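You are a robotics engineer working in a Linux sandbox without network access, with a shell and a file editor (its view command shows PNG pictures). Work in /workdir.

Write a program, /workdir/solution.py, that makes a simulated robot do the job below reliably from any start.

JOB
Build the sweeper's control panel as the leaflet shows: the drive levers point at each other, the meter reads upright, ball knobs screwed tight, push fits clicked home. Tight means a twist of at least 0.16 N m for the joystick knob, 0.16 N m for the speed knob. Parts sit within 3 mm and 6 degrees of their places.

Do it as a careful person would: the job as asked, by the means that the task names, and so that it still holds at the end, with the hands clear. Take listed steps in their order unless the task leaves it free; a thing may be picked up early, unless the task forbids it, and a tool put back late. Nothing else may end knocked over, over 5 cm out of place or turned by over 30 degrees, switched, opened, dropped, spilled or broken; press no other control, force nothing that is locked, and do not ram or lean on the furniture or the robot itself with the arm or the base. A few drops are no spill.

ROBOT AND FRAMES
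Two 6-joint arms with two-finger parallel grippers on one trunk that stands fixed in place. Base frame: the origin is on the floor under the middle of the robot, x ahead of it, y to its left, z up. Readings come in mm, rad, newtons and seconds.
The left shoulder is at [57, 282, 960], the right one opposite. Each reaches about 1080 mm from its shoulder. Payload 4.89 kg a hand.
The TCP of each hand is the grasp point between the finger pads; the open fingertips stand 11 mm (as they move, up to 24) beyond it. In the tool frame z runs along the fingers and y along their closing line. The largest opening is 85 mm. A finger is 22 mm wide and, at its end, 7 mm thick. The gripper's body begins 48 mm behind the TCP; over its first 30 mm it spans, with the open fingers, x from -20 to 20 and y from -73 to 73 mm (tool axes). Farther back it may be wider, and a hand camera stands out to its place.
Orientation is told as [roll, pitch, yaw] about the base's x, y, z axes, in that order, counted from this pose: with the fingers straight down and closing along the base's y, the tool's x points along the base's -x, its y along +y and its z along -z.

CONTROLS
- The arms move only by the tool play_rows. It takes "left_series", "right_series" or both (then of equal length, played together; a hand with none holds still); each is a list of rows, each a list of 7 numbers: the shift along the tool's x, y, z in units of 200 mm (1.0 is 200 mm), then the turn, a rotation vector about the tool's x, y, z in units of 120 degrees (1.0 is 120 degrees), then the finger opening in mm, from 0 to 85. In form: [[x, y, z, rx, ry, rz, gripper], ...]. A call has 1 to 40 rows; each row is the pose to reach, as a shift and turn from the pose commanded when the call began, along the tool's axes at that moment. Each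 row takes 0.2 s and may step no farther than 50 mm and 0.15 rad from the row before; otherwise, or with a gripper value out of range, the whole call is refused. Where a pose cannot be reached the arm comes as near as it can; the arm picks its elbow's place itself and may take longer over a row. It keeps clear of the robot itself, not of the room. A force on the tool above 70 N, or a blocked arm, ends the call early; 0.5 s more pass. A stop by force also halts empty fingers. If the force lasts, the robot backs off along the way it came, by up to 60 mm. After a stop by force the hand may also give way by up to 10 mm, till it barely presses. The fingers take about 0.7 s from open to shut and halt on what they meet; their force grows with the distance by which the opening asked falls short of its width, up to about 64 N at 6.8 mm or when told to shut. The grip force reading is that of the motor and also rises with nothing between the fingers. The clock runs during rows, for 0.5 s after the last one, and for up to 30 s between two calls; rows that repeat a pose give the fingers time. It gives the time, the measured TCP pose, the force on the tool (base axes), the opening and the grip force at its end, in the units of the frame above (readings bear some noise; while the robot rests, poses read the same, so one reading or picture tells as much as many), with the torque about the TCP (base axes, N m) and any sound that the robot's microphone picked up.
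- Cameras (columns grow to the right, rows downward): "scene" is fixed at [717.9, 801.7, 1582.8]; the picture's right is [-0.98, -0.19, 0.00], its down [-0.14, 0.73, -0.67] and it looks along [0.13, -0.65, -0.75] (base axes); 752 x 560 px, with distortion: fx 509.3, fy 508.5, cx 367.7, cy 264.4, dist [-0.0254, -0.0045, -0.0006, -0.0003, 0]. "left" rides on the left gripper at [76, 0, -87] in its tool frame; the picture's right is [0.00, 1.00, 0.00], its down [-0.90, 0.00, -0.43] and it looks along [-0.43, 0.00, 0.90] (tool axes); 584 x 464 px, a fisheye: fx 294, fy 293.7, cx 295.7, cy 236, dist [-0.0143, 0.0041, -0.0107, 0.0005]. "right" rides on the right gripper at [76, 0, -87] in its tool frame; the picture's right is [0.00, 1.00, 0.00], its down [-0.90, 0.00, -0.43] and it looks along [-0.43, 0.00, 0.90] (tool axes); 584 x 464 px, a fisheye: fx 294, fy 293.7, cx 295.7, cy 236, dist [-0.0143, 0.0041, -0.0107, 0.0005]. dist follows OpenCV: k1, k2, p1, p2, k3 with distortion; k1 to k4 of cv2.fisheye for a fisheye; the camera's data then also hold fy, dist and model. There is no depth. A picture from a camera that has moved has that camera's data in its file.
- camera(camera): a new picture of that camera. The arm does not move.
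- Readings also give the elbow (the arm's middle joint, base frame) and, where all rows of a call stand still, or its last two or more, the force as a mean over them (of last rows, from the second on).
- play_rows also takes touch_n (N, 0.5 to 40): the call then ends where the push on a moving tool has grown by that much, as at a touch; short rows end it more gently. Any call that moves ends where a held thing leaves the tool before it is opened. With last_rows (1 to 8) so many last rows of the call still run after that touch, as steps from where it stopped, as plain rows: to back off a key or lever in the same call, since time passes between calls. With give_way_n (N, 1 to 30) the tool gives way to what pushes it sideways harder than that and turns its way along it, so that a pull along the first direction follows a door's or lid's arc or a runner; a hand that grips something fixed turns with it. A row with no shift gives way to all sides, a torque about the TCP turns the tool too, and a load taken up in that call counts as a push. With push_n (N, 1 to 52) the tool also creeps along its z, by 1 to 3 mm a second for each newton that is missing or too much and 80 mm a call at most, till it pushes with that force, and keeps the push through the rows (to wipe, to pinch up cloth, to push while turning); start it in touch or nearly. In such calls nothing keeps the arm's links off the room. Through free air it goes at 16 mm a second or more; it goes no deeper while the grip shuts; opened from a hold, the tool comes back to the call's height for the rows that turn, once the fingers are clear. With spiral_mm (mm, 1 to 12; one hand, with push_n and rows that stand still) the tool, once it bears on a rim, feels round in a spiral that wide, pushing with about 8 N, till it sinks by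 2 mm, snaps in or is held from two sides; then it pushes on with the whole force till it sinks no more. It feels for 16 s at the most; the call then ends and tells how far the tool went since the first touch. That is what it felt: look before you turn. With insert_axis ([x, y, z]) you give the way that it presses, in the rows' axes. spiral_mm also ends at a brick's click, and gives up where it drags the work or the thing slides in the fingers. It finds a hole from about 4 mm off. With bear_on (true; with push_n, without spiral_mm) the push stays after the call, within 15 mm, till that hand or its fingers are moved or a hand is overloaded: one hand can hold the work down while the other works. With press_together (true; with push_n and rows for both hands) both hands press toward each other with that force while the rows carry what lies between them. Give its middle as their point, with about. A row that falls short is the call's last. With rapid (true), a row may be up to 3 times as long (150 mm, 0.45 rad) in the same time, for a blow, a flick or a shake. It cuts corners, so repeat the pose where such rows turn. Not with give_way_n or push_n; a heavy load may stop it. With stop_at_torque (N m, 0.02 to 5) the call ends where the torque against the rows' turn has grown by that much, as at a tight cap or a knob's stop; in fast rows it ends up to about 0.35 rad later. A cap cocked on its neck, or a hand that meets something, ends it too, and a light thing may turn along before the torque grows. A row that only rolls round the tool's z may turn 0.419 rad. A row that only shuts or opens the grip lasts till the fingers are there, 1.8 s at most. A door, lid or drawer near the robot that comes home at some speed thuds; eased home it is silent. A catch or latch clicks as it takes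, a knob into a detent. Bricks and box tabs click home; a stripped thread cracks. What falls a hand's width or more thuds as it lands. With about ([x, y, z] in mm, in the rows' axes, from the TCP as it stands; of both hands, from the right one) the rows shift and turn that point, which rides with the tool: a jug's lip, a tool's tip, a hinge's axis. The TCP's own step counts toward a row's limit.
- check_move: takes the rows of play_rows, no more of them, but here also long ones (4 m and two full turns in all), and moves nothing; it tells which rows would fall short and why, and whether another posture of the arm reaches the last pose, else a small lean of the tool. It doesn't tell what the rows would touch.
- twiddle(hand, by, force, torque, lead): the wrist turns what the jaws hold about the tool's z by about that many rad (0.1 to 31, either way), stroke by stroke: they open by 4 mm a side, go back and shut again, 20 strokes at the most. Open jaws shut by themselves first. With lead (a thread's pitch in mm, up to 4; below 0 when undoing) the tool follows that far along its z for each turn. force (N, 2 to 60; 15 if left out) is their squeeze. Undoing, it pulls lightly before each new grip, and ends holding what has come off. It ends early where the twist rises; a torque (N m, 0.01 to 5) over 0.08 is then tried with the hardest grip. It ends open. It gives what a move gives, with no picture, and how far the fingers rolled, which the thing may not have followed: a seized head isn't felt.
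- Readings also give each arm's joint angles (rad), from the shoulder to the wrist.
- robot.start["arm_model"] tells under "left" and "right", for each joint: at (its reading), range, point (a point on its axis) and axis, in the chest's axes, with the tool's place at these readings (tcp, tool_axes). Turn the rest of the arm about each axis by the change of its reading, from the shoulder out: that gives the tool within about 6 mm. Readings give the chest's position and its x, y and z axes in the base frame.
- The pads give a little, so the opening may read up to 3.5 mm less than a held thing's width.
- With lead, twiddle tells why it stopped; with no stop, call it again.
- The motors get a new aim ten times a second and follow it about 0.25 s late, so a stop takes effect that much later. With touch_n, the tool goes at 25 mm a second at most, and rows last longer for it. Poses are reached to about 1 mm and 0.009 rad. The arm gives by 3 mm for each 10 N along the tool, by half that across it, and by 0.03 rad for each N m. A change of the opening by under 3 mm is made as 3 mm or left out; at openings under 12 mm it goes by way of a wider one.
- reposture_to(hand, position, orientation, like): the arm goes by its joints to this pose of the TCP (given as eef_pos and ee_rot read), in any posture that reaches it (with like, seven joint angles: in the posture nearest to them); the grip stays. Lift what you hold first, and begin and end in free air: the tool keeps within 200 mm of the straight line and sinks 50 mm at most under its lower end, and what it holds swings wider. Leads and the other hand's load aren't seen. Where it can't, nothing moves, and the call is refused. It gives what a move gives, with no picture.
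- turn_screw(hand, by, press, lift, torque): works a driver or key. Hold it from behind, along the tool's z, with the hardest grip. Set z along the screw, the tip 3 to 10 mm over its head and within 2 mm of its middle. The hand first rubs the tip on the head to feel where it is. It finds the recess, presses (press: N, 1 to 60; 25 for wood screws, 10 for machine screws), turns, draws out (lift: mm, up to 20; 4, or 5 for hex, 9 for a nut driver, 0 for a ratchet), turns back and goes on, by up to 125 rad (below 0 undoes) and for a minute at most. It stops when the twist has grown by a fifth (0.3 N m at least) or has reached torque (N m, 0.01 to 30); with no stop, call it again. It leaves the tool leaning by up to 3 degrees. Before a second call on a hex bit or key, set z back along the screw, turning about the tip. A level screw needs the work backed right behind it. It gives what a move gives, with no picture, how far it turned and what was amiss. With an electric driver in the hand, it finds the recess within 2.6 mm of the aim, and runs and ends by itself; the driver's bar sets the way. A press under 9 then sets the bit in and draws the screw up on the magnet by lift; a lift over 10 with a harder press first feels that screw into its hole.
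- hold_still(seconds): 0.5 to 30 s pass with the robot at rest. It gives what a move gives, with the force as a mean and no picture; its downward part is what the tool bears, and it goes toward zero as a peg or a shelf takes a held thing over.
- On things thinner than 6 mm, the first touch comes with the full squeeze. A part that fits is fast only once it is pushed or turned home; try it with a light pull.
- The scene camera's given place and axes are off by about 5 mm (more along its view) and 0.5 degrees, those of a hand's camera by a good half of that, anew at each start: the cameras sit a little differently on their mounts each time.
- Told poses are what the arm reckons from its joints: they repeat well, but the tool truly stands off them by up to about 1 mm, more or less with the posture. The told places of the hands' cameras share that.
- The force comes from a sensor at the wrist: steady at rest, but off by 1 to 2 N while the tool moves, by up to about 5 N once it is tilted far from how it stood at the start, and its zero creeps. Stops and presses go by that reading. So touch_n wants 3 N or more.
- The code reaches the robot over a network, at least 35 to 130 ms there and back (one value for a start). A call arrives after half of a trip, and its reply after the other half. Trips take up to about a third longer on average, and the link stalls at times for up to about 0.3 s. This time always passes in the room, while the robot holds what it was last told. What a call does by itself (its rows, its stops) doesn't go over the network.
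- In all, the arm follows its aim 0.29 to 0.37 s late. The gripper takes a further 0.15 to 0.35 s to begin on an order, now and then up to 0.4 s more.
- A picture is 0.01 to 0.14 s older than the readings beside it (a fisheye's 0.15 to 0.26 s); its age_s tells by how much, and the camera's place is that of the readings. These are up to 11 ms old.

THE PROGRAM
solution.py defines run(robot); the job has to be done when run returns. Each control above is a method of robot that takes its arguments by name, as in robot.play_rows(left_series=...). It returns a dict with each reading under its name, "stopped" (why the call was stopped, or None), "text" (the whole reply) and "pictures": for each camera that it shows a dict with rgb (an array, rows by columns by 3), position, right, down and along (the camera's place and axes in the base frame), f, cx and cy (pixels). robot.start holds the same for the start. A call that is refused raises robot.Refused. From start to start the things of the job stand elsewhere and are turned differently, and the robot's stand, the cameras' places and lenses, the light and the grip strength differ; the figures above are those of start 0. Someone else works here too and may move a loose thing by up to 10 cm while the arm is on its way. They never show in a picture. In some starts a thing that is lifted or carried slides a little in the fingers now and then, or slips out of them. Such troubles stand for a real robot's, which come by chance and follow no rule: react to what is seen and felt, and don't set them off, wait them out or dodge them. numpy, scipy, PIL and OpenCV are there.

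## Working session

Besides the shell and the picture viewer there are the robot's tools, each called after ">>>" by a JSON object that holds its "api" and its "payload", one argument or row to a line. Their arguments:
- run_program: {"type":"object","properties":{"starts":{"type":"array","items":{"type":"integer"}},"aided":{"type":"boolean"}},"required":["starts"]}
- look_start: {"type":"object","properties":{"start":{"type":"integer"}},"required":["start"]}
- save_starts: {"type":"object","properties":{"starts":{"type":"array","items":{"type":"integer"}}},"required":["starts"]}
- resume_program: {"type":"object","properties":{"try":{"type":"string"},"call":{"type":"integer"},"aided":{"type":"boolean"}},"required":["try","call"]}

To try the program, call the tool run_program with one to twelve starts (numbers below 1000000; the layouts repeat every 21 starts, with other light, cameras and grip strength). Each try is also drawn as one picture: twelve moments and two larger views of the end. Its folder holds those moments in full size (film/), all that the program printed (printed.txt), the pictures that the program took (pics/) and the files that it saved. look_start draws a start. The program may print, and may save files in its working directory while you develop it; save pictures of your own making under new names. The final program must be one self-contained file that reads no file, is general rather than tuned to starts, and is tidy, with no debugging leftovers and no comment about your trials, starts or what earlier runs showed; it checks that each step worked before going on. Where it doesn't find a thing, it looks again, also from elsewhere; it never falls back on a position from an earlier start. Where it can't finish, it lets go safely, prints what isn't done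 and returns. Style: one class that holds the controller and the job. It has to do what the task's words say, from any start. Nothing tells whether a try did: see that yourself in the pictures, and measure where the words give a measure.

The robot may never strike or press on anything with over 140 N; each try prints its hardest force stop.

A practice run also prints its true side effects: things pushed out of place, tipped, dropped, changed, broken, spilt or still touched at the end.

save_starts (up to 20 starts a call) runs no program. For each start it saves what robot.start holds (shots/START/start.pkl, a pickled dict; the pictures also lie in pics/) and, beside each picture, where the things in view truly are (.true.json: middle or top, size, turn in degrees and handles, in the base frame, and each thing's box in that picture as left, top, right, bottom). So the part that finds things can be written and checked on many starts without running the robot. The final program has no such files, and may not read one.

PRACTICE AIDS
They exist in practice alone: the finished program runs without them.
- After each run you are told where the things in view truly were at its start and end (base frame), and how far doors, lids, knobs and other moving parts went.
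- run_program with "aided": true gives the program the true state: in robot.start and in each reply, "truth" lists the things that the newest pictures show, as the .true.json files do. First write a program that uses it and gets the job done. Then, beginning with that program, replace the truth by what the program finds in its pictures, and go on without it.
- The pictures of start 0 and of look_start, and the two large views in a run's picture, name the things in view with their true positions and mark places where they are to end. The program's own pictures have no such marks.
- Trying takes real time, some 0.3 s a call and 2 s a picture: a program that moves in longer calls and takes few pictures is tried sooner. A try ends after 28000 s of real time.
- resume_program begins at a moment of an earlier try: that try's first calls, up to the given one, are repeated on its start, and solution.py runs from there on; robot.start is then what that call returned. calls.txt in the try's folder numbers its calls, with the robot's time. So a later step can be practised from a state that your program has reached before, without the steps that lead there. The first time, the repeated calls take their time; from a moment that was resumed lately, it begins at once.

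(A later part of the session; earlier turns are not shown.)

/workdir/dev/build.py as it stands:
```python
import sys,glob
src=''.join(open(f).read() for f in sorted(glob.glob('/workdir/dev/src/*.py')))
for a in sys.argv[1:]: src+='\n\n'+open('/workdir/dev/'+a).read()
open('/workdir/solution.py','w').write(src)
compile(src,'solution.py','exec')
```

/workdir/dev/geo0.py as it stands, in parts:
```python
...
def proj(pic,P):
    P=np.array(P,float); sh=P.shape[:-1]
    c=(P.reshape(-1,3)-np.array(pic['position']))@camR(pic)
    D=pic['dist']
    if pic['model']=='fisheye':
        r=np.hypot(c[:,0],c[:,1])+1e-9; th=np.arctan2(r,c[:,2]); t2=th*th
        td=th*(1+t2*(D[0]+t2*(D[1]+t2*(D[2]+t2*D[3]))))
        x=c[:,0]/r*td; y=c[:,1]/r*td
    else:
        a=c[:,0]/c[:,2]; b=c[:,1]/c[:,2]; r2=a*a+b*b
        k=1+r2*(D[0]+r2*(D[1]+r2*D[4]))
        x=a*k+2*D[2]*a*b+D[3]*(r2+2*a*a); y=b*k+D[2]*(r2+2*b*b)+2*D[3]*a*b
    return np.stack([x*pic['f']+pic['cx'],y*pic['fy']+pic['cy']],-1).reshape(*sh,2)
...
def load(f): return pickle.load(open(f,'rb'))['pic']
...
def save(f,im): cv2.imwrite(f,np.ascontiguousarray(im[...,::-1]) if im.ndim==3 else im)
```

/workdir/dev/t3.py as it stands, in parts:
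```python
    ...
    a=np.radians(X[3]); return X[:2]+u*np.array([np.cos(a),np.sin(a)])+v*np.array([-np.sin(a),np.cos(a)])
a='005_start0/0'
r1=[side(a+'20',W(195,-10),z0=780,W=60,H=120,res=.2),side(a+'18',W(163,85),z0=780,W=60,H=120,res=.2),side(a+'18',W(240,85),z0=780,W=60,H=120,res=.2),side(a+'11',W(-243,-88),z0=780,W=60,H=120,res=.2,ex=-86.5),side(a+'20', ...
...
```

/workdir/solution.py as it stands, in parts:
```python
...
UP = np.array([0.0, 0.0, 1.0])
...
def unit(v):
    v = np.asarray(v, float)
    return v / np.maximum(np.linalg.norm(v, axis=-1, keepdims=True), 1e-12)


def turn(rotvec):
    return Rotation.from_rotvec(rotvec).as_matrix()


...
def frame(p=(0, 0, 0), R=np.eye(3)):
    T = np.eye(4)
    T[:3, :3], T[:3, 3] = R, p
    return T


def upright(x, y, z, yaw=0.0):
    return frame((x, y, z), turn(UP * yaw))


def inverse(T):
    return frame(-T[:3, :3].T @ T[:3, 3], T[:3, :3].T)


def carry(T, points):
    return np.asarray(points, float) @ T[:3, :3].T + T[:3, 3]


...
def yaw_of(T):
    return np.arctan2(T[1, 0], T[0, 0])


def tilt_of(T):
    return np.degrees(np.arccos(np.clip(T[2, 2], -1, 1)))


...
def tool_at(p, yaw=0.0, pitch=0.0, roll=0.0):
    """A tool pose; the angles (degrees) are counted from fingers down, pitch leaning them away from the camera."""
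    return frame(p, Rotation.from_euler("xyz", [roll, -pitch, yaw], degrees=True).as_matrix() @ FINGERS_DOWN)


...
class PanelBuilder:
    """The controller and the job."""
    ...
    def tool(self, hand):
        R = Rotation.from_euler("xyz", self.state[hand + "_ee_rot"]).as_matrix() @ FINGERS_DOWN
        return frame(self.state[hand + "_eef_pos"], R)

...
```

```bash
cd /workdir
cat > dev/src/20_shapes.py <<'EOF'
# ---------------------------------------------------------------- shapes, as lists of convex solids

def solid(points, colour):
    hull = ConvexHull(points)
    _, first, face = np.unique(np.round(hull.equations, 3) + 0.0, axis=0, return_index=True, return_inverse=True)
    face = face.ravel()
    edges = [(np.delete(hull.simplices[i], k), (face[i], face[j]))
             for i, row in enumerate(hull.neighbors) for k, j in enumerate(row) if i < j and face[i] != face[j]]
    points = np.asarray(points, float)
    return Record(points=points[hull.vertices], planes=hull.equations[first], colour=colour,
                  ends=points[np.array([e[0] for e in edges])], sides=np.array([e[1] for e in edges]))


def ring(radius, centre, axis=UP, sides=24):
    first = unit(np.cross([0.0, 1.0, 0.0], axis))
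    angle = np.arange(sides)[:, None] * 2 * np.pi / sides
    radius = radius / (1 - (np.pi / sides) ** 2 / 3)
    return centre + radius * (np.cos(angle) * first + np.sin(angle) * np.cross(axis, first))


def lathe(colour, *profile, at=(0, 0)):
    """A convex body of revolution from pairs of height and radius."""
    return solid(np.vstack([ring(r, np.array([*at, z], float)) for z, r in profile]), colour)


def drum(colour, radius, low, high, at=(0, 0)):
    return lathe(colour, (low, radius), (high, radius), at=at)


def block(colour, length, width, low, high, at=(0, 0)):
    return solid([[at[0] + a * length / 2, at[1] + b * width / 2, z]
                  for a in (-1, 1) for b in (-1, 1) for z in (low, high)], colour)


def ball(colour, radius, middle):
    heights = middle - radius * np.cos(np.linspace(np.arccos(middle / radius), np.pi - 0.1, 13))
    return lathe(colour, *[(z, 1.004 * np.sqrt(radius ** 2 - (z - middle) ** 2)) for z in heights])


def tube(stations):
    """A black tube in the x-z plane through stations of x, z, heading (degrees from upright) and radius."""
    rings = [ring(r, np.array([x, 0.0, z]), np.array([np.sin(np.radians(a)), 0.0, np.cos(np.radians(a))]), 12)
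             for x, z, a, r in stations]
    return [solid(np.vstack(pair), "black") for pair in zip(rings, rings[1:])]


def bend(x, z, size, radius, first):
    return [(x - size * np.cos(np.radians(a)), z + size * np.sin(np.radians(a)), a, radius)
            for a in first + np.array([0, 30, 60, 90])]


def hoop(span, height, size, radius):
    half = span / 2
    return tube([(-half, 0, 0, radius), *bend(size - half, height - size, size, radius, 0),
                 *bend(half - size, height - size, size, radius, 90), (half, 0, 180, radius)])


def square_ring(colour, length, width, wall_x, wall_y, low, high, at=(0, 0)):
    return [piece for s in (-1, 1) for piece in (
        block(colour, wall_x, width, low, high, (at[0] + s * (length - wall_x) / 2, at[1])),
        block(colour, length, wall_y, low, high, (at[0], at[1] + s * (width - wall_y) / 2)))]


def shape(*solids):
    starts = np.cumsum([0] + [len(s.planes) for s in solids])
    points = np.vstack([s.points for s in solids])
    middle = (points.min(0) + points.max(0)) / 2
    return Record(solids=solids, planes=np.vstack([s.planes for s in solids]), starts=starts[:-1], points=points,
                  ends=np.vstack([s.ends for s in solids]),
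                  sides=np.vstack([s.sides + start for s, start in zip(solids, starts)]),
                  owner=np.concatenate([np.full(len(s.ends), i) for i, s in enumerate(solids)]),
                  colours=np.array([s.colour for s in solids] + [""]),
                  middle=middle, radius=np.linalg.norm(points - middle, axis=1).max())


def first_hit(body, eye, rays):
    """For each ray the solid that it meets first (-1 for none), and how far away."""
    slope = (rays @ body.planes[:, :3].T).astype(np.float32)
    slope[np.abs(slope) < 1e-9] = 1e-9
    where = -(body.planes[:, :3] @ eye + body.planes[:, 3]).astype(np.float32) / slope
    enter = np.maximum.reduceat(np.where(slope < 0, where, -np.inf), body.starts, axis=1)
    leave = np.minimum.reduceat(np.where(slope > 0, where, np.inf), body.starts, axis=1)
    enter[(enter > leave) | (enter < 0)] = np.inf
    nearest = enter.min(1)
    return np.where(np.isfinite(nearest), enter.argmin(1), -1), nearest


def distance_to(body, points):
    """How far the points are from a shape, at the least; below zero inside it."""
    heights = points @ body.planes[:, :3].T + body.planes[:, 3]
    return np.maximum.reduceat(heights, body.starts, axis=1).min(1)


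def fingertip(opening):
    """How far the fingertips stand beyond the TCP."""
    return np.sqrt(57.1 ** 2 - (opening / 2 - 4.9) ** 2) - 32.3


def gripper_hulls(opening):
    """Point sets in the tool's frame whose hulls cover the gripper as its camera sees it."""
    tip, half = fingertip(opening), opening / 2

    def slab(x, low, high, z, side):
        return [[a * x, side * y, z] for a in (-1, 1) for y in (low, high)]

    hulls = [np.array(slab(20, -38, 38, -47, 1) + slab(38, -38, 38, -76, 1))]
    for s in (-1, 1):
        hulls.append(np.array(slab(11, half, half + 7.5, tip, s) + slab(11, half, half + 15, tip - 38, s)))
        hulls.append(np.array(slab(14, half + 1, half + 38, tip - 34, s) + slab(20, half - 2, half + 42, tip - 49, s)
                              + slab(20, 2, 74, -68, s)))
    return hulls


EOF
cat > dev/src/40_pictures.py <<'EOF'
# ---------------------------------------------------------------- pictures

def in_pixels(view, points):
    """Projects points of the base frame through the fisheye lens."""
    c = (np.asarray(points, float) - view.pose[:3, 3]) @ view.pose[:3, :3]
    radial = np.hypot(c[..., 0], c[..., 1]) + 1e-9
    angle = np.minimum(np.arctan2(radial, c[..., 2]), 1.35)
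    a2, k = angle * angle, view.dist
    scale = angle * (1 + a2 * (k[0] + a2 * (k[1] + a2 * (k[2] + a2 * k[3])))) / radial
    return c[..., :2] * scale[..., None] * view.focal + view.centre


def sample(image, pixels):
    """The image's values at these pixels, in their arrangement."""
    flat = np.asarray(pixels, np.float32).reshape(-1, 2)
    grid = np.resize(flat, (len(flat) // 512 + 1, 512, 2))
    values = cv2.remap(image, grid, None, cv2.INTER_LINEAR).reshape(-1, *image.shape[2:])
    return values[:len(flat)].reshape(*np.shape(pixels)[:-1], *image.shape[2:])


def draw_hull(mask, view, points):
    """Marks where a convex body lies in a picture."""
    corners = points[cv2.convexHull(in_pixels(view, points).astype(np.float32), returnPoints=False).ravel()]
    between = corners[:, None] + (np.roll(corners, -1, 0) - corners)[:, None] * np.linspace(0, 0.8, 5)[:, None]
    cv2.fillPoly(mask, [np.round(in_pixels(view, between).reshape(-1, 2) * 8).astype(np.int32)], 1, shift=3)


def hidden_by(view, things):
    """The picture's blind places: its rim, the gripper and these (shape, pose) pairs."""
    mask = np.zeros(view.blind.shape, np.uint8)
    for body, T in things:
        if unit(carry(T, body.middle) - view.pose[:3, 3]) @ view.pose[:3, 2] > 0.2:
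            for piece in body.solids:
                draw_hull(mask, view, carry(T, piece.points))
    return np.maximum(view.blind, cv2.dilate(mask, np.ones((5, 5), np.uint8)))


def shown(blind, pixels):
    return sample(1.0 - blind.astype(np.float32), pixels) > 0.99


def tints(rgb):
    """Log brightness, red over green and green over blue of white-balanced colours."""
    total = rgb.sum(-1)
    return np.stack([np.log(total / 3 + 0.03), (rgb[..., 0] - rgb[..., 1]) / (total + 0.2),
                     (rgb[..., 1] - rgb[..., 2]) / (total + 0.2)], -1)


def make_view(picture, tool, opening, mount, white):
    """A picture with its camera's corrected pose, its blind places and its balanced colours."""
    told = frame(picture["position"], np.column_stack([picture["right"], picture["down"], picture["along"]]))
    view = Record(told=told, pose=told @ mount_error(mount), tool=tool, dist=picture["dist"], raw=picture["rgb"],
                  focal=np.array([picture["f"], picture["fy"]]), centre=np.array([picture["cx"], picture["cy"]]))
    rows, columns = np.indices(view.raw.shape[:2])
    blind = (np.hypot(columns - view.centre[0], rows - view.centre[1]) > 0.985 * view.focal[0]).astype(np.uint8)
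    blind[:3], blind[-3:], blind[:, :3], blind[:, -3:] = 1, 1, 1, 1
    for hull in gripper_hulls(opening):
        draw_hull(blind, view, carry(tool, hull))
    view.blind = cv2.dilate(blind, np.ones((7, 7), np.uint8))
    balance(view, white)
    return view


def mount_error(mount):
    return frame(mount[:3], turn(mount[3:] / 200))


def balance(view, white):
    view.rgb = (view.raw / white).astype(np.float32)
    view.tint = tints(cv2.GaussianBlur(view.rgb, (0, 0), 0.9))
    view.likeness = {}


def unlikeness(tint, colour):
    """How far tints lie outside a colour's range, in units of its slack."""
    low, high, slack = COLOURS[colour]
    return np.linalg.norm((tint - np.clip(tint, low, high)) / slack, axis=-1)


def likeness(view, colour):
    if colour not in view.likeness:
        view.likeness[colour] = (1 / (1 + unlikeness(view.tint, colour) ** 2)).astype(np.float32)
    return view.likeness[colour]


def outline(view, body, T, blind, spacing=3.0):
    """Points on the edges of a shape that the camera sees between two colours, in the shape's frame."""
    eye = carry(inverse(T), view.pose[:3, 3])
    facing = body.planes[:, :3] @ eye + body.planes[:, 3] > 0
    edges = np.flatnonzero(facing[body.sides[:, 0]] != facing[body.sides[:, 1]])
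    start, run = body.ends[edges, 0], body.ends[edges, 1] - body.ends[edges, 0]
    pixel = np.linalg.norm(start + run / 2 - eye, axis=1) / view.focal[0]
    sight = unit(start + run / 2 - eye)
    length = np.cumsum(np.linalg.norm(np.cross(run, sight), axis=1) / pixel)
    marks = np.arange(spacing / 2, length[-1] if len(edges) else 0, spacing)
    index = np.searchsorted(length, marks)
    before = np.r_[0, length][index]
    points = start[index] + run[index] * ((marks - before) / (length[index] - before))[:, None]
    keep = shown(blind, in_pixels(view, carry(T, points))) if len(points) else []
    points, index = points[keep], index[keep]
    sides = body.sides[edges[index]]
    out = unit(np.cross(run[index], points - eye))
    out *= np.sign((out * (body.planes[sides[:, 0], :3] + body.planes[sides[:, 1], :3])).sum(1))[:, None]
    nudge, depth = out * pixel[index, None], np.linalg.norm(points - eye, axis=1)
    colour = body.colours[body.owner[edges[index]]]
    inner, inner_depth = first_hit(body, eye, unit(points - 0.8 * nudge - eye))
    outer, outer_depth = first_hit(body, eye, unit(points + 1.5 * nudge - eye))
    keep = ((body.colours[inner] == colour) & (body.colours[outer] != colour) & (outer_depth > depth - 3)
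            & ~np.isin(colour, UNSEEN))
    return Record(points=points[keep], along=unit(run[index][keep]), out=out[keep], colour=colour[keep])


def edge_normals(view, edge, T):
    at = in_pixels(view, carry(T, edge.points))
    along = unit(in_pixels(view, carry(T, edge.points + 0.3 * edge.along)) - at)
    normal = along[:, ::-1] * [1, -1]
    normal *= np.sign((normal * (in_pixels(view, carry(T, edge.points + 0.3 * edge.out)) - at)).sum(1))[:, None]
    return at, along, normal


def find_edges(view, edge, T, reach):
    """Looks across each outline point for the edge where its colour ends; gives pixels, normals and which were found."""
    at, along, normal = edge_normals(view, edge, T)
    steps = np.arange(-reach - 2.5, reach + 2.6, 0.5)
    across = at[:, None] + steps[:, None] * normal[:, None]
    profile = sum(sample(view.rgb, across + k * along[:, None]) for k in (-1.2, 0, 1.2)) / 3
    smooth = gaussian_filter1d(profile, 1.5, axis=1)
    strength = np.linalg.norm(gaussian_filter1d(profile, 1.5, axis=1, order=1), axis=2)
    tint, away = tints(smooth), np.zeros(strength.shape)
    for colour in set(edge.colour):
        away[edge.colour == colour] = unlikeness(tint[edge.colour == colour], colour)
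    inside, outside = away[:, :-8], away[:, 8:]
    before, here, after = strength[:, 3:-5], strength[:, 4:-4], strength[:, 5:-3]
    steps = steps[4:-4]
    merit = (np.minimum(here / smooth.mean(2)[:, 4:-4].clip(0.15), 0.25) * np.clip(outside - inside + 0.15, 0, 1)
             / (1 + 0.25 * inside ** 2) / (1 + (steps / (reach + 1)) ** 2) * (here >= before) * (here > after))
    pick = np.arange(len(at)), merit.argmax(1)
    curve = np.minimum(before[pick] - 2 * here[pick] + after[pick], -1e-9)
    offset = steps[pick[1]] + np.clip(0.25 * (before[pick] - after[pick]) / curve, -0.5, 0.5)
    return at + offset[:, None] * normal, normal, merit[pick] > 0.006


def nudged(T, change, pivot):
    """A pose after a shift (mm) and a turn (degrees) about a pivot, both along the base's axes."""
    R = turn(np.radians(change[3:]))
    return frame(pivot + change[:3] + R @ (T[:3, 3] - pivot), R @ T[:3, :3])


def fit_pose(views, body, T, freedom, reaches=(6, 3, 2), blinds=None, pivot=None, spacing=3.0):
    """Moves a shape from T onto its edges in the pictures.

    The columns of freedom are the changes (see nudged) that count as one standard deviation each. The result
    tells the pose, how many outline points are in view and what share of them lie on an edge.
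    """
    blinds = blinds or [view.blind for view in views]
    pivot = carry(T, body.middle) if pivot is None else pivot
    amount = np.zeros(freedom.shape[1])
    result = Record(pose=T, seen=0, support=0.0)
    for reach in reaches:
        pose = nudged(T, freedom @ amount, pivot)
        edges = [outline(view, body, pose, blind, spacing) for view, blind in zip(views, blinds)]
        found = [(view, edge.points, *find_edges(view, edge, pose, reach))
                 for view, edge in zip(views, edges) if len(edge.points)]
        if not found:
            return result

        def misfit(values):
            moved = nudged(T, freedom @ values, pivot)
            return np.concatenate([((in_pixels(view, carry(moved, points[ok])) - target[ok]) * normal[ok]).sum(1)
                                   for view, points, target, normal, ok in found])

        error = misfit(amount)
        slope = np.column_stack([(misfit(amount + d) - error) * 100 for d in np.eye(len(amount)) / 100])
        for width in (reach, reach / 2, reach / 3, 0.7):
            weight = 0.4 / (1 + (error / width) ** 2) ** 2
            amount = amount - np.linalg.solve(slope.T @ (slope * weight[:, None]) + np.eye(len(amount)),
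                                              slope.T @ (weight * error) + amount)
            error = misfit(amount)
        seen = sum(len(edge.points) for edge in edges)
        result = Record(pose=nudged(T, freedom @ amount, pivot), seen=seen,
                        support=np.exp(-0.5 * (error / 0.9) ** 2).sum() / seen)
    return result


def freedoms(x=0, y=0, z=0, tip=0, yaw=0):
    spread = np.diag([x, y, z, tip, tip, yaw]).astype(float)
    return spread[:, spread.any(0)]


EOF
cat > dev/src/30_models.py <<'EOF'
COLOURS={}
UNSEEN=("hidden",)
EOF
cd dev; python3 build.py; cat > t5.py <<'EOF'
import sys,pickle,glob; sys.path.insert(0,'/workdir')
from solution import *
from geo0 import save,load
np.set_printoptions(precision=2,suppress=True,linewidth=200)
spots={'light switch':[('green',0,0,35),('black',0,20,31)],'battery meter':[('display',0,0,32),('black',24,0,32)],'lever seal':[('black',17,0,10)],'joystick boot':[('black',20,0,8)],'horn button':[('blue',0,0,31)],'key switch':[('metal',0,8,30)],
'power outlet':[('black',13.5,0,31),('bore',0,0,31)],'outlet cover':[('cover',0,0,19)],'ignition key':[('orange',0,0,40)],'speed knob':[('white',0,0,13)],'joystick knob':[('blackball',0,0,15)],'broom knob':[('yellow',0,0,24)],'brake handle':[('red',0,0,25)],'grab bar':[('tube',0,0,127)]}
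S={}; names=set()
for f in sorted(glob.glob('../runs/008_*/data.pkl')):
    D=pickle.load(open(f,'rb')); tr={}
    for v in D['views']:
        for t in v['truth']: tr[(t['name'],tuple(t['centre']))]=t; names.add(t['name'])
    pn=[t for t in tr.values() if t['name']=='control panel'][0]; P=upright(*pn['centre'][:2],790,np.radians(pn['yaw']))
    pts=carry(P,[[u,w,0] for u in range(-140,80,20) for w in (-100,-80,-10,10,80,100)])
    wh={}; row=[]
    for i,v in enumerate(D['views']):
        V=make_view(v['pic'],v['tool'],v['width'],np.zeros(6),wh.get(v['hand'],np.ones(3)))
        px=in_pixels(V,pts); ok=shown(V.blind,px)
        if v['hand'] not in wh: wh[v['hand']]=np.median(sample(V.rgb,px[ok]),0); balance(V,wh[v['hand']])
        row.append(np.median(sample(V.rgb,px[ok])) if ok.sum()>5 else 0)
        def add(k,p):
            q=in_pixels(V,np.atleast_2d(p))
            if shown(V.blind,q).all() and unit(np.atleast_2d(p)[0]-V.pose[:3,3])[2]<-.7: S.setdefault(k,[]).append(sample(V.tint,q)[0])
        for t in tr.values():
            T=upright(*t['centre'][:2],750,np.radians(t['yaw']))
            for k,*p in spots.get(t['name'],[]): add(k,carry(T,p))
        for p in ([620,200,750],[620,-200,750],[650,580,750],[630,-600,750],[990,-600,750],[640,0,750]): add('wood',np.array(p))
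        for p in pts[::7]: add('panel',p)
        for p in ([-170,85,0],[100,85,0],[-105,-42,0],[35,-42,0],[148,-85,0]): add('hole',carry(P,p))
        add('meterhole',carry(P,[-240,75,0])); add('boss',carry(P,[-170,15,8])); add('boss',carry(P,[100,15,8]));add('label',carry(P,[-110,60,0]))
    print(wh['left'],wh['right'],np.array(row))
print(names)
for k,v in S.items():
    v=np.array(v); print(k.ljust(10),len(v),*[np.percentile(v[:,i],[2,10,50,90,98]) for i in range(3)])
ims=[]
for f in sorted(glob.glob('../runs/006_start0/02[2468]*.pkl')):
    p=load(f); w={'022':85,'024':55,'026':25.3,'028':0}[f.split('/')[-1][:3]]
    V=make_view(p,tool_at([450,419.8,1080.6],0,-10),w,np.zeros(6),np.ones(3)); im=(255*(V.raw/255)**.5).astype(np.uint8)
    cv2.drawContours(im,cv2.findContours(V.blind,cv2.RETR_LIST,1)[0],-1,(255,0,0)); ims.append(im[200:])
save('/tmp/m.png',np.vstack([np.hstack(ims[:2]),np.hstack(ims[2:])]))
EOF
python3 t5.py
```

```text
[106.29 102.66  98.64] [143.75 144.   145.97] [1.   0.78 0.89 0.   1.15 0.97 1.   1.1  1.1  0.   0.   0.   0.95]
[115.79 115.28 114.21] [131.79 131.27 130.44] [1.   1.08 1.07 0.   1.17 1.19 1.   1.06 0.93 0.   0.   0.   0.97]
[119.09 117.03 117.09] [135.84 131.09 131.14] [1.   0.99 0.94 1.13 1.05 1.14 1.   1.09 0.94 0.86 0.   0.   0.93]
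[111.84 108.55 102.32] [135.44 136.41 136.23] [1.   0.85 0.98 0.   0.96 1.05 1.   0.97 0.95 0.   0.   0.   1.07]
[118.77 114.43 110.05] [131.76 128.05 127.59] [1.   1.03 0.96 0.   1.17 1.1  1.   1.05 1.04 0.   0.   0.   1.03]
[123.67 116.28 112.36] [143.94 138.81 136.25] [1.   0.98 1.06 0.   1.2  1.14 1.   1.03 1.06 0.   0.   0.   1.12]
[109.02 106.95 108.02] [114.48 114.18 117.34] [1.   1.11 1.08 0.   1.19 1.2  1.   1.1  1.07 0.   0.   0.   1.27]
[123.35 117.5  107.91] [130.35 123.84 116.94] [1.   0.87 0.91 0.   0.98 1.   1.   1.15 1.03 0.   0.   0.   1.04]
[114.65 113.16 119.38] [128.11 126.94 125.  ] [1.   1.01 0.96 0.   1.14 1.24 1.   1.07 0.87 0.95 0.   0.   0.96]
[130.66 116.49 107.75] [148.75 141.87 134.91] [1.   0.91 0.92 0.   1.04 1.06 1.   1.02 0.95 0.88 0.   0.   1.02]
[110.59 107.89 106.7 ] [127.05 124.88 123.4 ] [1.   1.01 1.07 1.06 1.2  1.08 1.   1.09 0.98 0.99 0.   0.   1.07]
[104.84 104.79 105.  ] [138.72 131.88 129.18] [1.   0.96 0.96 0.   1.07 1.05 1.   1.05 1.03 0.   0.   0.   0.99]
{'grab bar', 'battery meter', 'power outlet', 'joystick knob', 'outlet cover', 'lever seal', 'control panel', 'light switch', 'speed knob', 'joystick boot', 'drive lever', 'horn button', 'key switch', 'ignition key', 'hand rest'}
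black      207 [-2.42 -2.2  -1.16 -0.43 -0.02] [-0.29 -0.09 -0.    0.04  0.06] [-0.03 -0.03 -0.01  0.08  0.22]
green      37 [-0.8  -0.72 -0.45  0.27  0.37] [-0.44 -0.43 -0.37 -0.12 -0.08] [0.03 0.05 0.24 0.28 0.28]
wood       168 [-0.64 -0.51 -0.11  0.2   0.34] [0.01 0.04 0.06 0.07 0.08] [0.02 0.04 0.07 0.09 0.1 ]
panel      455 [-0.3  -0.13  0.05  0.18  0.27] [-0.01 -0.   -0.    0.    0.  ] [-0.01 -0.01 -0.    0.    0.01]
hole       234 [-2.97 -2.62 -2.07 -1.   -0.81] [-0.01 -0.    0.01  0.02  0.04] [-0.01 -0.01  0.01  0.03  0.04]
meterhole  55 [-1.66 -1.47 -0.69 -0.5  -0.28] [-0.    0.    0.01  0.02  0.02] [-0.01 -0.01 -0.    0.01  0.02]
boss       89 [-0.61 -0.46 -0.22  0.55  0.74] [-0.01 -0.01  0.    0.01  0.01] [-0.01 -0.01  0.01  0.02  0.02]
label      36 [0.08 0.16 0.27 0.35 0.37] [-0.01 -0.01 -0.01 -0.   -0.  ] [-0.01 -0.01 -0.   -0.    0.  ]
display    22 [0.29 0.35 0.52 0.76 0.83] [-0.04 -0.03 -0.03 -0.02 -0.01] [-0.01 -0.    0.01  0.02  0.03]
bore       51 [-3.26 -3.17 -2.81 -2.4  -2.12] [-0.02 -0.01  0.    0.02  0.02] [-0.02 -0.02  0.    0.01  0.02]
cover      34 [-0.62 -0.55 -0.44 -0.31 -0.24] [-0.02 -0.01 -0.01 -0.01 -0.01] [-0.03 -0.02 -0.02 -0.02 -0.01]
blue       43 [-0.72 -0.69 -0.57 -0.13 -0.02] [-0.16 -0.15 -0.12 -0.05  0.  ] [-0.3  -0.29 -0.26 -0.12 -0.03]
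metal      23 [-0.65 -0.62 -0.33  0.53  0.6 ] [-0.01 -0.01  0.    0.01  0.01] [-0.01 -0.    0.01  0.03  0.03]
orange     23 [-1.   -0.75 -0.52 -0.4  -0.29] [0.1  0.23 0.28 0.31 0.33] [0.1  0.14 0.18 0.19 0.19]
tube       6 [-1.63 -1.59 -1.43 -1.24 -1.22] [-0.01 -0.01 -0.   -0.   -0.  ] [-0.02 -0.02 -0.02 -0.02 -0.02]
blackball  3 [-1.7  -1.66 -1.48 -1.21 -1.15] [-0.01 -0.01 -0.01  0.01  0.01] [-0.02 -0.01 -0.    0.    0.  ]
white      3 [0.22 0.23 0.28 0.28 0.28] [-0.01 -0.01 -0.   -0.   -0.  ] [-0. -0. -0. -0.  0.]
```

View /tmp/m.png

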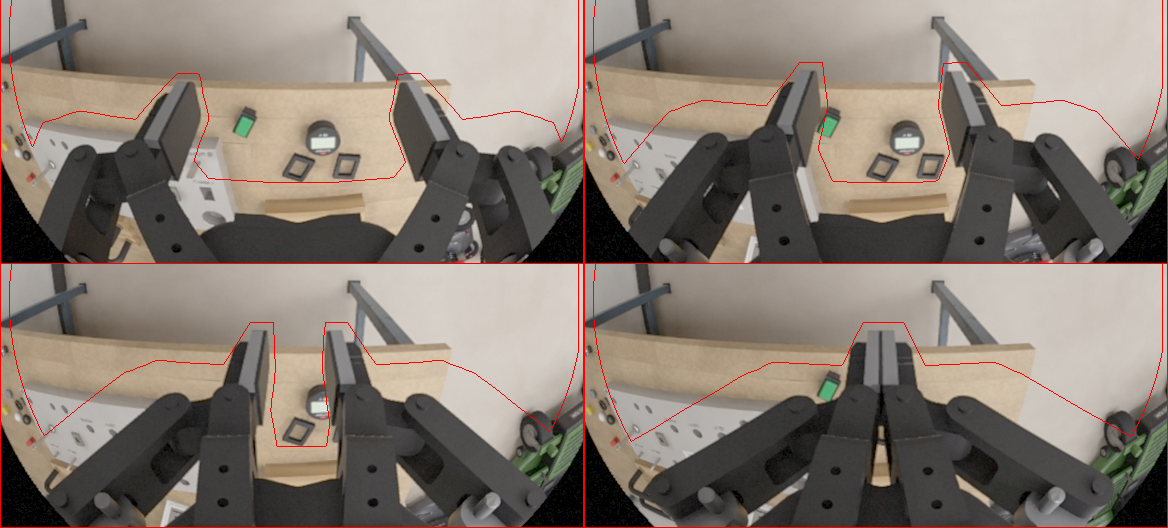

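```bash
cd /workdir/dev; cat > src/30_models.py <<'EOF'
# ---------------------------------------------------------------- the things of the job

# For each colour the least and the most of its tints, and their slack.
COLOURS = {name: np.array(bounds, np.float32) for name, bounds in dict(
    black=((-4, -0.025, -0.025), (-1.05, 0.025, 0.025), (0.3, 0.04, 0.04)),
    bore=((-4, -0.03, -0.03), (-2.3, 0.03, 0.03), (0.3, 0.05, 0.05)),
    hole=((-4, -0.02, -0.02), (-0.7, 0.04, 0.04), (0.3, 0.05, 0.05)),
    grey=((-0.3, -0.01, -0.01), (0.3, 0.01, 0.01), (0.4, 0.025, 0.025)),
    label=((0.3, -0.01, -0.01), (0.9, 0.01, 0.01), (0.15, 0.03, 0.03)),
    steel=((-0.8, -0.01, -0.01), (-0.25, 0.015, 0.02), (0.2, 0.03, 0.03)),
    metal=((-0.8, -0.015, -0.015), (0.9, 0.015, 0.02), (0.3, 0.025, 0.025)),
    slate=((-0.75, -0.025, -0.035), (-0.2, 0, -0.008), (0.25, 0.02, 0.02)),
    white=((-0.1, -0.012, -0.012), (0.8, 0.015, 0.015), (0.3, 0.025, 0.025)),
    display=((0.1, -0.05, -0.01), (1.0, 0, 0.03), (0.3, 0.03, 0.03)),
    green=((-1.5, -0.6, 0.02), (0.6, -0.1, 0.4), (0.4, 0.04, 0.06)),
    blue=((-1.5, -0.25, -0.5), (0.4, 0, -0.09), (0.4, 0.06, 0.04)),
    red=((-1.8, 0.22, -0.08), (0.3, 0.8, 0.04), (0.4, 0.06, 0.04)),
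    orange=((-1.4, 0.18, 0.09), (0.4, 0.45, 0.26), (0.4, 0.05, 0.03)),
    yellow=((-1.2, 0, 0.19), (0.6, 0.13, 0.55), (0.4, 0.05, 0.05)),
    wood=((-0.9, 0.045, 0.045), (0.4, 0.11, 0.13), (0.4, 0.025, 0.025))).items()}
UNSEEN = ("mirror",)

SHAPES = dict(
    light=shape(block("black", 22, 38, 0, 22), block("black", 27, 44, 22, 31), block("green", 19, 35, 31, 35)),
    meter=shape(drum("black", 25.8, 0, 22), drum("black", 29, 22, 32), block("display", 39, 21, 32, 32.3)),
    horn=shape(drum("black", 10.8, 0, 18), drum("mirror", 14, 18, 27), drum("blue", 10.3, 27, 31.5)),
    lock=shape(drum("mirror", 11.8, 0, 20), drum("mirror", 15.3, 20, 29.8), drum("metal", 15.3, 29.8, 30),
               block("hole", 7.6, 2.6, 30, 30.1)),
    outlet=shape(drum("black", 13.8, 0, 8), drum("mirror", 13.9, 8, 22), drum("black", 17, 22, 31),
                 drum("bore", 10.3, 31, 31.1)),
    key=shape(block("mirror", 7, 2, 0, 15), block("orange", 24, 7, 15, 41)),
    cover=shape(drum("black", 9.8, 0, 10), drum("slate", 15, 10, 19)),
    boot=shape(lathe("black", (0, 26.3), (6, 26.3), (14, 18)), lathe("black", (14, 22), (22, 13.5)),
               lathe("black", (22, 17), (30, 10.5)), lathe("black", (30, 10.5), (38, 8))),
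    seal=shape(*square_ring("black", 42, 57, 7.5, 8, 0, 10)),
    speed=shape(ball("white", 14, 12.5)),
    joystick=shape(ball("black", 17, 15)),
    brake=shape(block("red", 26, 12, 0, 18), block("red", 45, 16, 18, 30)),
    broom=shape(drum("yellow", 10, 0, 14), drum("yellow", 15.5, 14, 24)),
    lever=shape(block("black", 16, 16, 0, 36), *tube([(0, 36, 0, 10), *bend(35, 85, 35, 10, 0), (130, 120, 90, 11.5)]),
                lathe("black", (128, 6), (137, 12), (146, 14), (156, 11), (162, 7), at=(113, 0))),
    rest=shape(*hoop(104, 100, 30, 9)),
    bar=shape(*hoop(270, 120, 35, 10.5)))

HOLES = [(-240, 75, 26.4), (-170, 85, 11.3), (100, 85, 11.3), (-170, -85, 11.3), (100, -85, 11.3), (148, -85, 10),
         (252, -85, 10), (-105, -42, 14.4), (-35, -42, 12.4), (35, -42, 11.4)]
PANEL_TOP = shape(block("grey", 570, 240, -40, 0), block("label", 160, 40, 0, 0.05, (-35, 45)),
                  block("hole", 23.4, 39, 0, 0.05, (-245, -5)), *[drum("hole", r, 0, 0.05, (x, y)) for x, y, r in HOLES])
PANEL_STEMS = shape(*[block("steel", 27, 40, 0, 8, (x, 0)) for x in (-170, 100)],
                    lathe("steel", (0, 13), (3, 13), (8, 6), at=(200, -10)), drum("steel", 5, 8, 84, (200, -10)),
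                    drum("steel", 4, 84, 98, (200, -10)), drum("steel", 3.8, 0, 40, (165, 85)),
                    drum("steel", 3, 40, 52, (165, 85)), drum("steel", 4, 0, 30, (240, 85)),
                    block("steel", 15, 4, 0, 40, (-243, -88)))


EOF
python3 - <<'EOF'
import re
s=open('/workdir/dev/src/20_shapes.py').read()
s=s.replace('''slab(20, -38, 38, -47, 1) + slab(38, -38, 38, -76, 1)''','''slab(16, -30, 30, -48, 1) + slab(38, -30, 30, -84, 1)''')
s=s.replace('''slab(14, half + 1, half + 38, tip - 34, s) + slab(20, half - 2, half + 42, tip - 49, s)
                              + slab(20, 2, 74, -68, s)''','''slab(14, half + 3, half + 33, tip - 38, s) + slab(20, half + 1, half + 33, tip - 52, s)
                              + slab(20, 8 + half / 4, 68, tip - 78, s)''')
open('/workdir/dev/src/20_shapes.py','w').write(s)
EOF
python3 build.py; cat > dv.py <<'EOF'
import sys,pickle,glob,time; sys.path.insert(0,'/workdir')
from solution import *
from geo0 import save,load,loadpng,rays
np.set_printoptions(precision=2,suppress=True,linewidth=200)
BA=np.array([[-0.24,0.14,1.26,-0.16,0.06,-0.46],[-0.9,-0.19,1.73,0.35,-0.01,-0.34]])
_st=pickle.load(open('/workdir/shots/0/start.pkl','rb'))
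def told(p): return frame(p['position'],np.column_stack([p['right'],p['down'],p['along']]))
MOUNT=inverse(PanelBuilder(Record(start=_st)).tool('left'))@told(_st['pictures']['left'])
def V0(n,run='005_start0',w=85):
    f=glob.glob(f'/workdir/runs/{run}/{n:03d}_*.pkl')[0]; p=load(f); r='right' in f
    return make_view(p,told(p)@inverse(MOUNT),w,BA[int(r)],np.array([150,145,143.]) if r else np.array([125,120,118.]))
def draw(view,body,T,size=300,blind=None,half=None,reach=2):
    c=in_pixels(view,carry(T,body.middle)); px=in_pixels(view,carry(T,body.points))
    h=half or max(np.abs(px-c).max()*1.15,15); k=size/(2*h)
    M=np.array([[-k,0,k*c[0]+size/2],[0,-k,k*c[1]+size/2]])
    im=cv2.warpAffine((255*np.clip(view.rgb*.6,0,1)**.6).astype(np.uint8),M,(size,size),flags=cv2.INTER_CUBIC)
    e=outline(view,body,T,view.blind if blind is None else blind)
    if len(e.points):
        t,n,ok=find_edges(view,e,T,reach)
        for q,o in zip(in_pixels(view,carry(T,e.points)),ok): cv2.circle(im,tuple(np.round((M@[*q,1])*4).astype(int)),4,(0,255,0) if o else (255,0,255),-1,shift=2)
    return im
def sheet(ims,cols=6,f='/tmp/m.png'):
    ims=list(ims)
    while len(ims)%cols: ims.append(ims[0]*0)
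    save(f,np.vstack([np.hstack(ims[i:i+cols]) for i in range(0,len(ims),cols)]))
def show(T): return np.r_[T[:3,3],np.degrees(yaw_of(T)),tilt_of(T)].round(2)
def label(im,t): cv2.putText(im,t,(3,15),0,.5,(255,255,0),1); return im
EOF
cat > t6.py <<'EOF'
from dv import *
items=[('light',(652,336,750,-116),(9,10,11)),('meter',(647,424,750,-88),(10,11,12)),('seal',(763,425,750,-114),(8,9,13)),('horn',(646,-353,750,-73),(21,22,28)),
('lock',(647,-415,750,-86),(21,22,28)),('outlet',(815,-365,750,0),(24,21,27)),('key',(678,-514,754,-70),(21,22,29)),('cover',(799,-433,750,0),(24,27,29)),('boot',(794,-562,750,0),(23,27,29)),
('speed',(882,-435,750,0),(24,25,26)),('joystick',(875,-375,750,0),(24,25,26)),('brake',(975,-420,750,-60),(24,25,26)),('broom',(878,-521,750,0),(23,25,26))]
ims=[]
for k,p,ns in items:
    T=upright(*p[:3],np.radians(p[3])); vs=[V0(n) for n in ns]; t=time.time()
    r=fit_pose(vs,SHAPES[k],T,freedoms(10,10,0.01,0,10),(14,8,4,2) if k=='brake' else (5,3,2))
    print(k,show(r.pose),r.seen,round(r.support,2),round(time.time()-t,2))
    ims+=[draw(v,SHAPES[k],r.pose) for v in vs]
sheet(ims)
for n,w in((22,85.1),(24,55),(26,25.3)):
    v=V0(n,'006_start0',w); im=plane=None
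    u,z=np.meshgrid(np.arange(-25,25,.125),np.arange(-30,30,.125))
    P=carry(v.tool,np.stack([u,0*u+w/2,z],-1)); im=(255*np.clip(sample(v.rgb,in_pixels(v,P))*.9,0,1)**.5).astype(np.uint8)
    for a in (-11,0,11):
        for b in range(-30,30,5): cv2.drawMarker(im,((a+25)*8,(b+30)*8),(255,0,0) if b==0 else (0,255,255),0,7)
    ims.append(im)
sheet(ims[-3:],3,'/tmp/m2.png')
EOF
python3 t6.py
```

```text
light [ 651.58  335.5   750.   -115.93    0.  ] 378 0.76 0.04
meter [647.52 423.61 750.   -89.26   0.  ] 438 0.49 0.04
seal [ 763.77  424.02  750.   -113.85    0.  ] 454 0.63 0.03
horn [ 646.74 -352.07  750.    -75.36    0.  ] 135 0.62 0.03
lock [ 648.03 -414.25  750.    -89.3     0.  ] 172 0.62 0.03
outlet [ 814.69 -364.06  750.      1.29    0.  ] 299 0.57 0.03
key [ 678.1  -513.79  754.    -73.16    0.  ] 145 0.53 0.02
cover [ 798.78 -431.02  750.     -0.06    0.  ] 159 0.57 0.02
boot [ 794.7  -561.11  750.      0.78    0.  ] 223 0.55 0.03
speed [ 882.5  -433.73  750.      0.68    0.  ] 156 0.47 0.02
joystick [ 876.22 -374.18  750.     -1.5     0.  ] 186 0.58 0.03
brake [ 978.52 -423.92  750.    -60.14    0.  ] 193 0.49 0.04
broom [ 879.37 -519.7   750.     -4.47    0.  ] 190 0.81 0.03
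```

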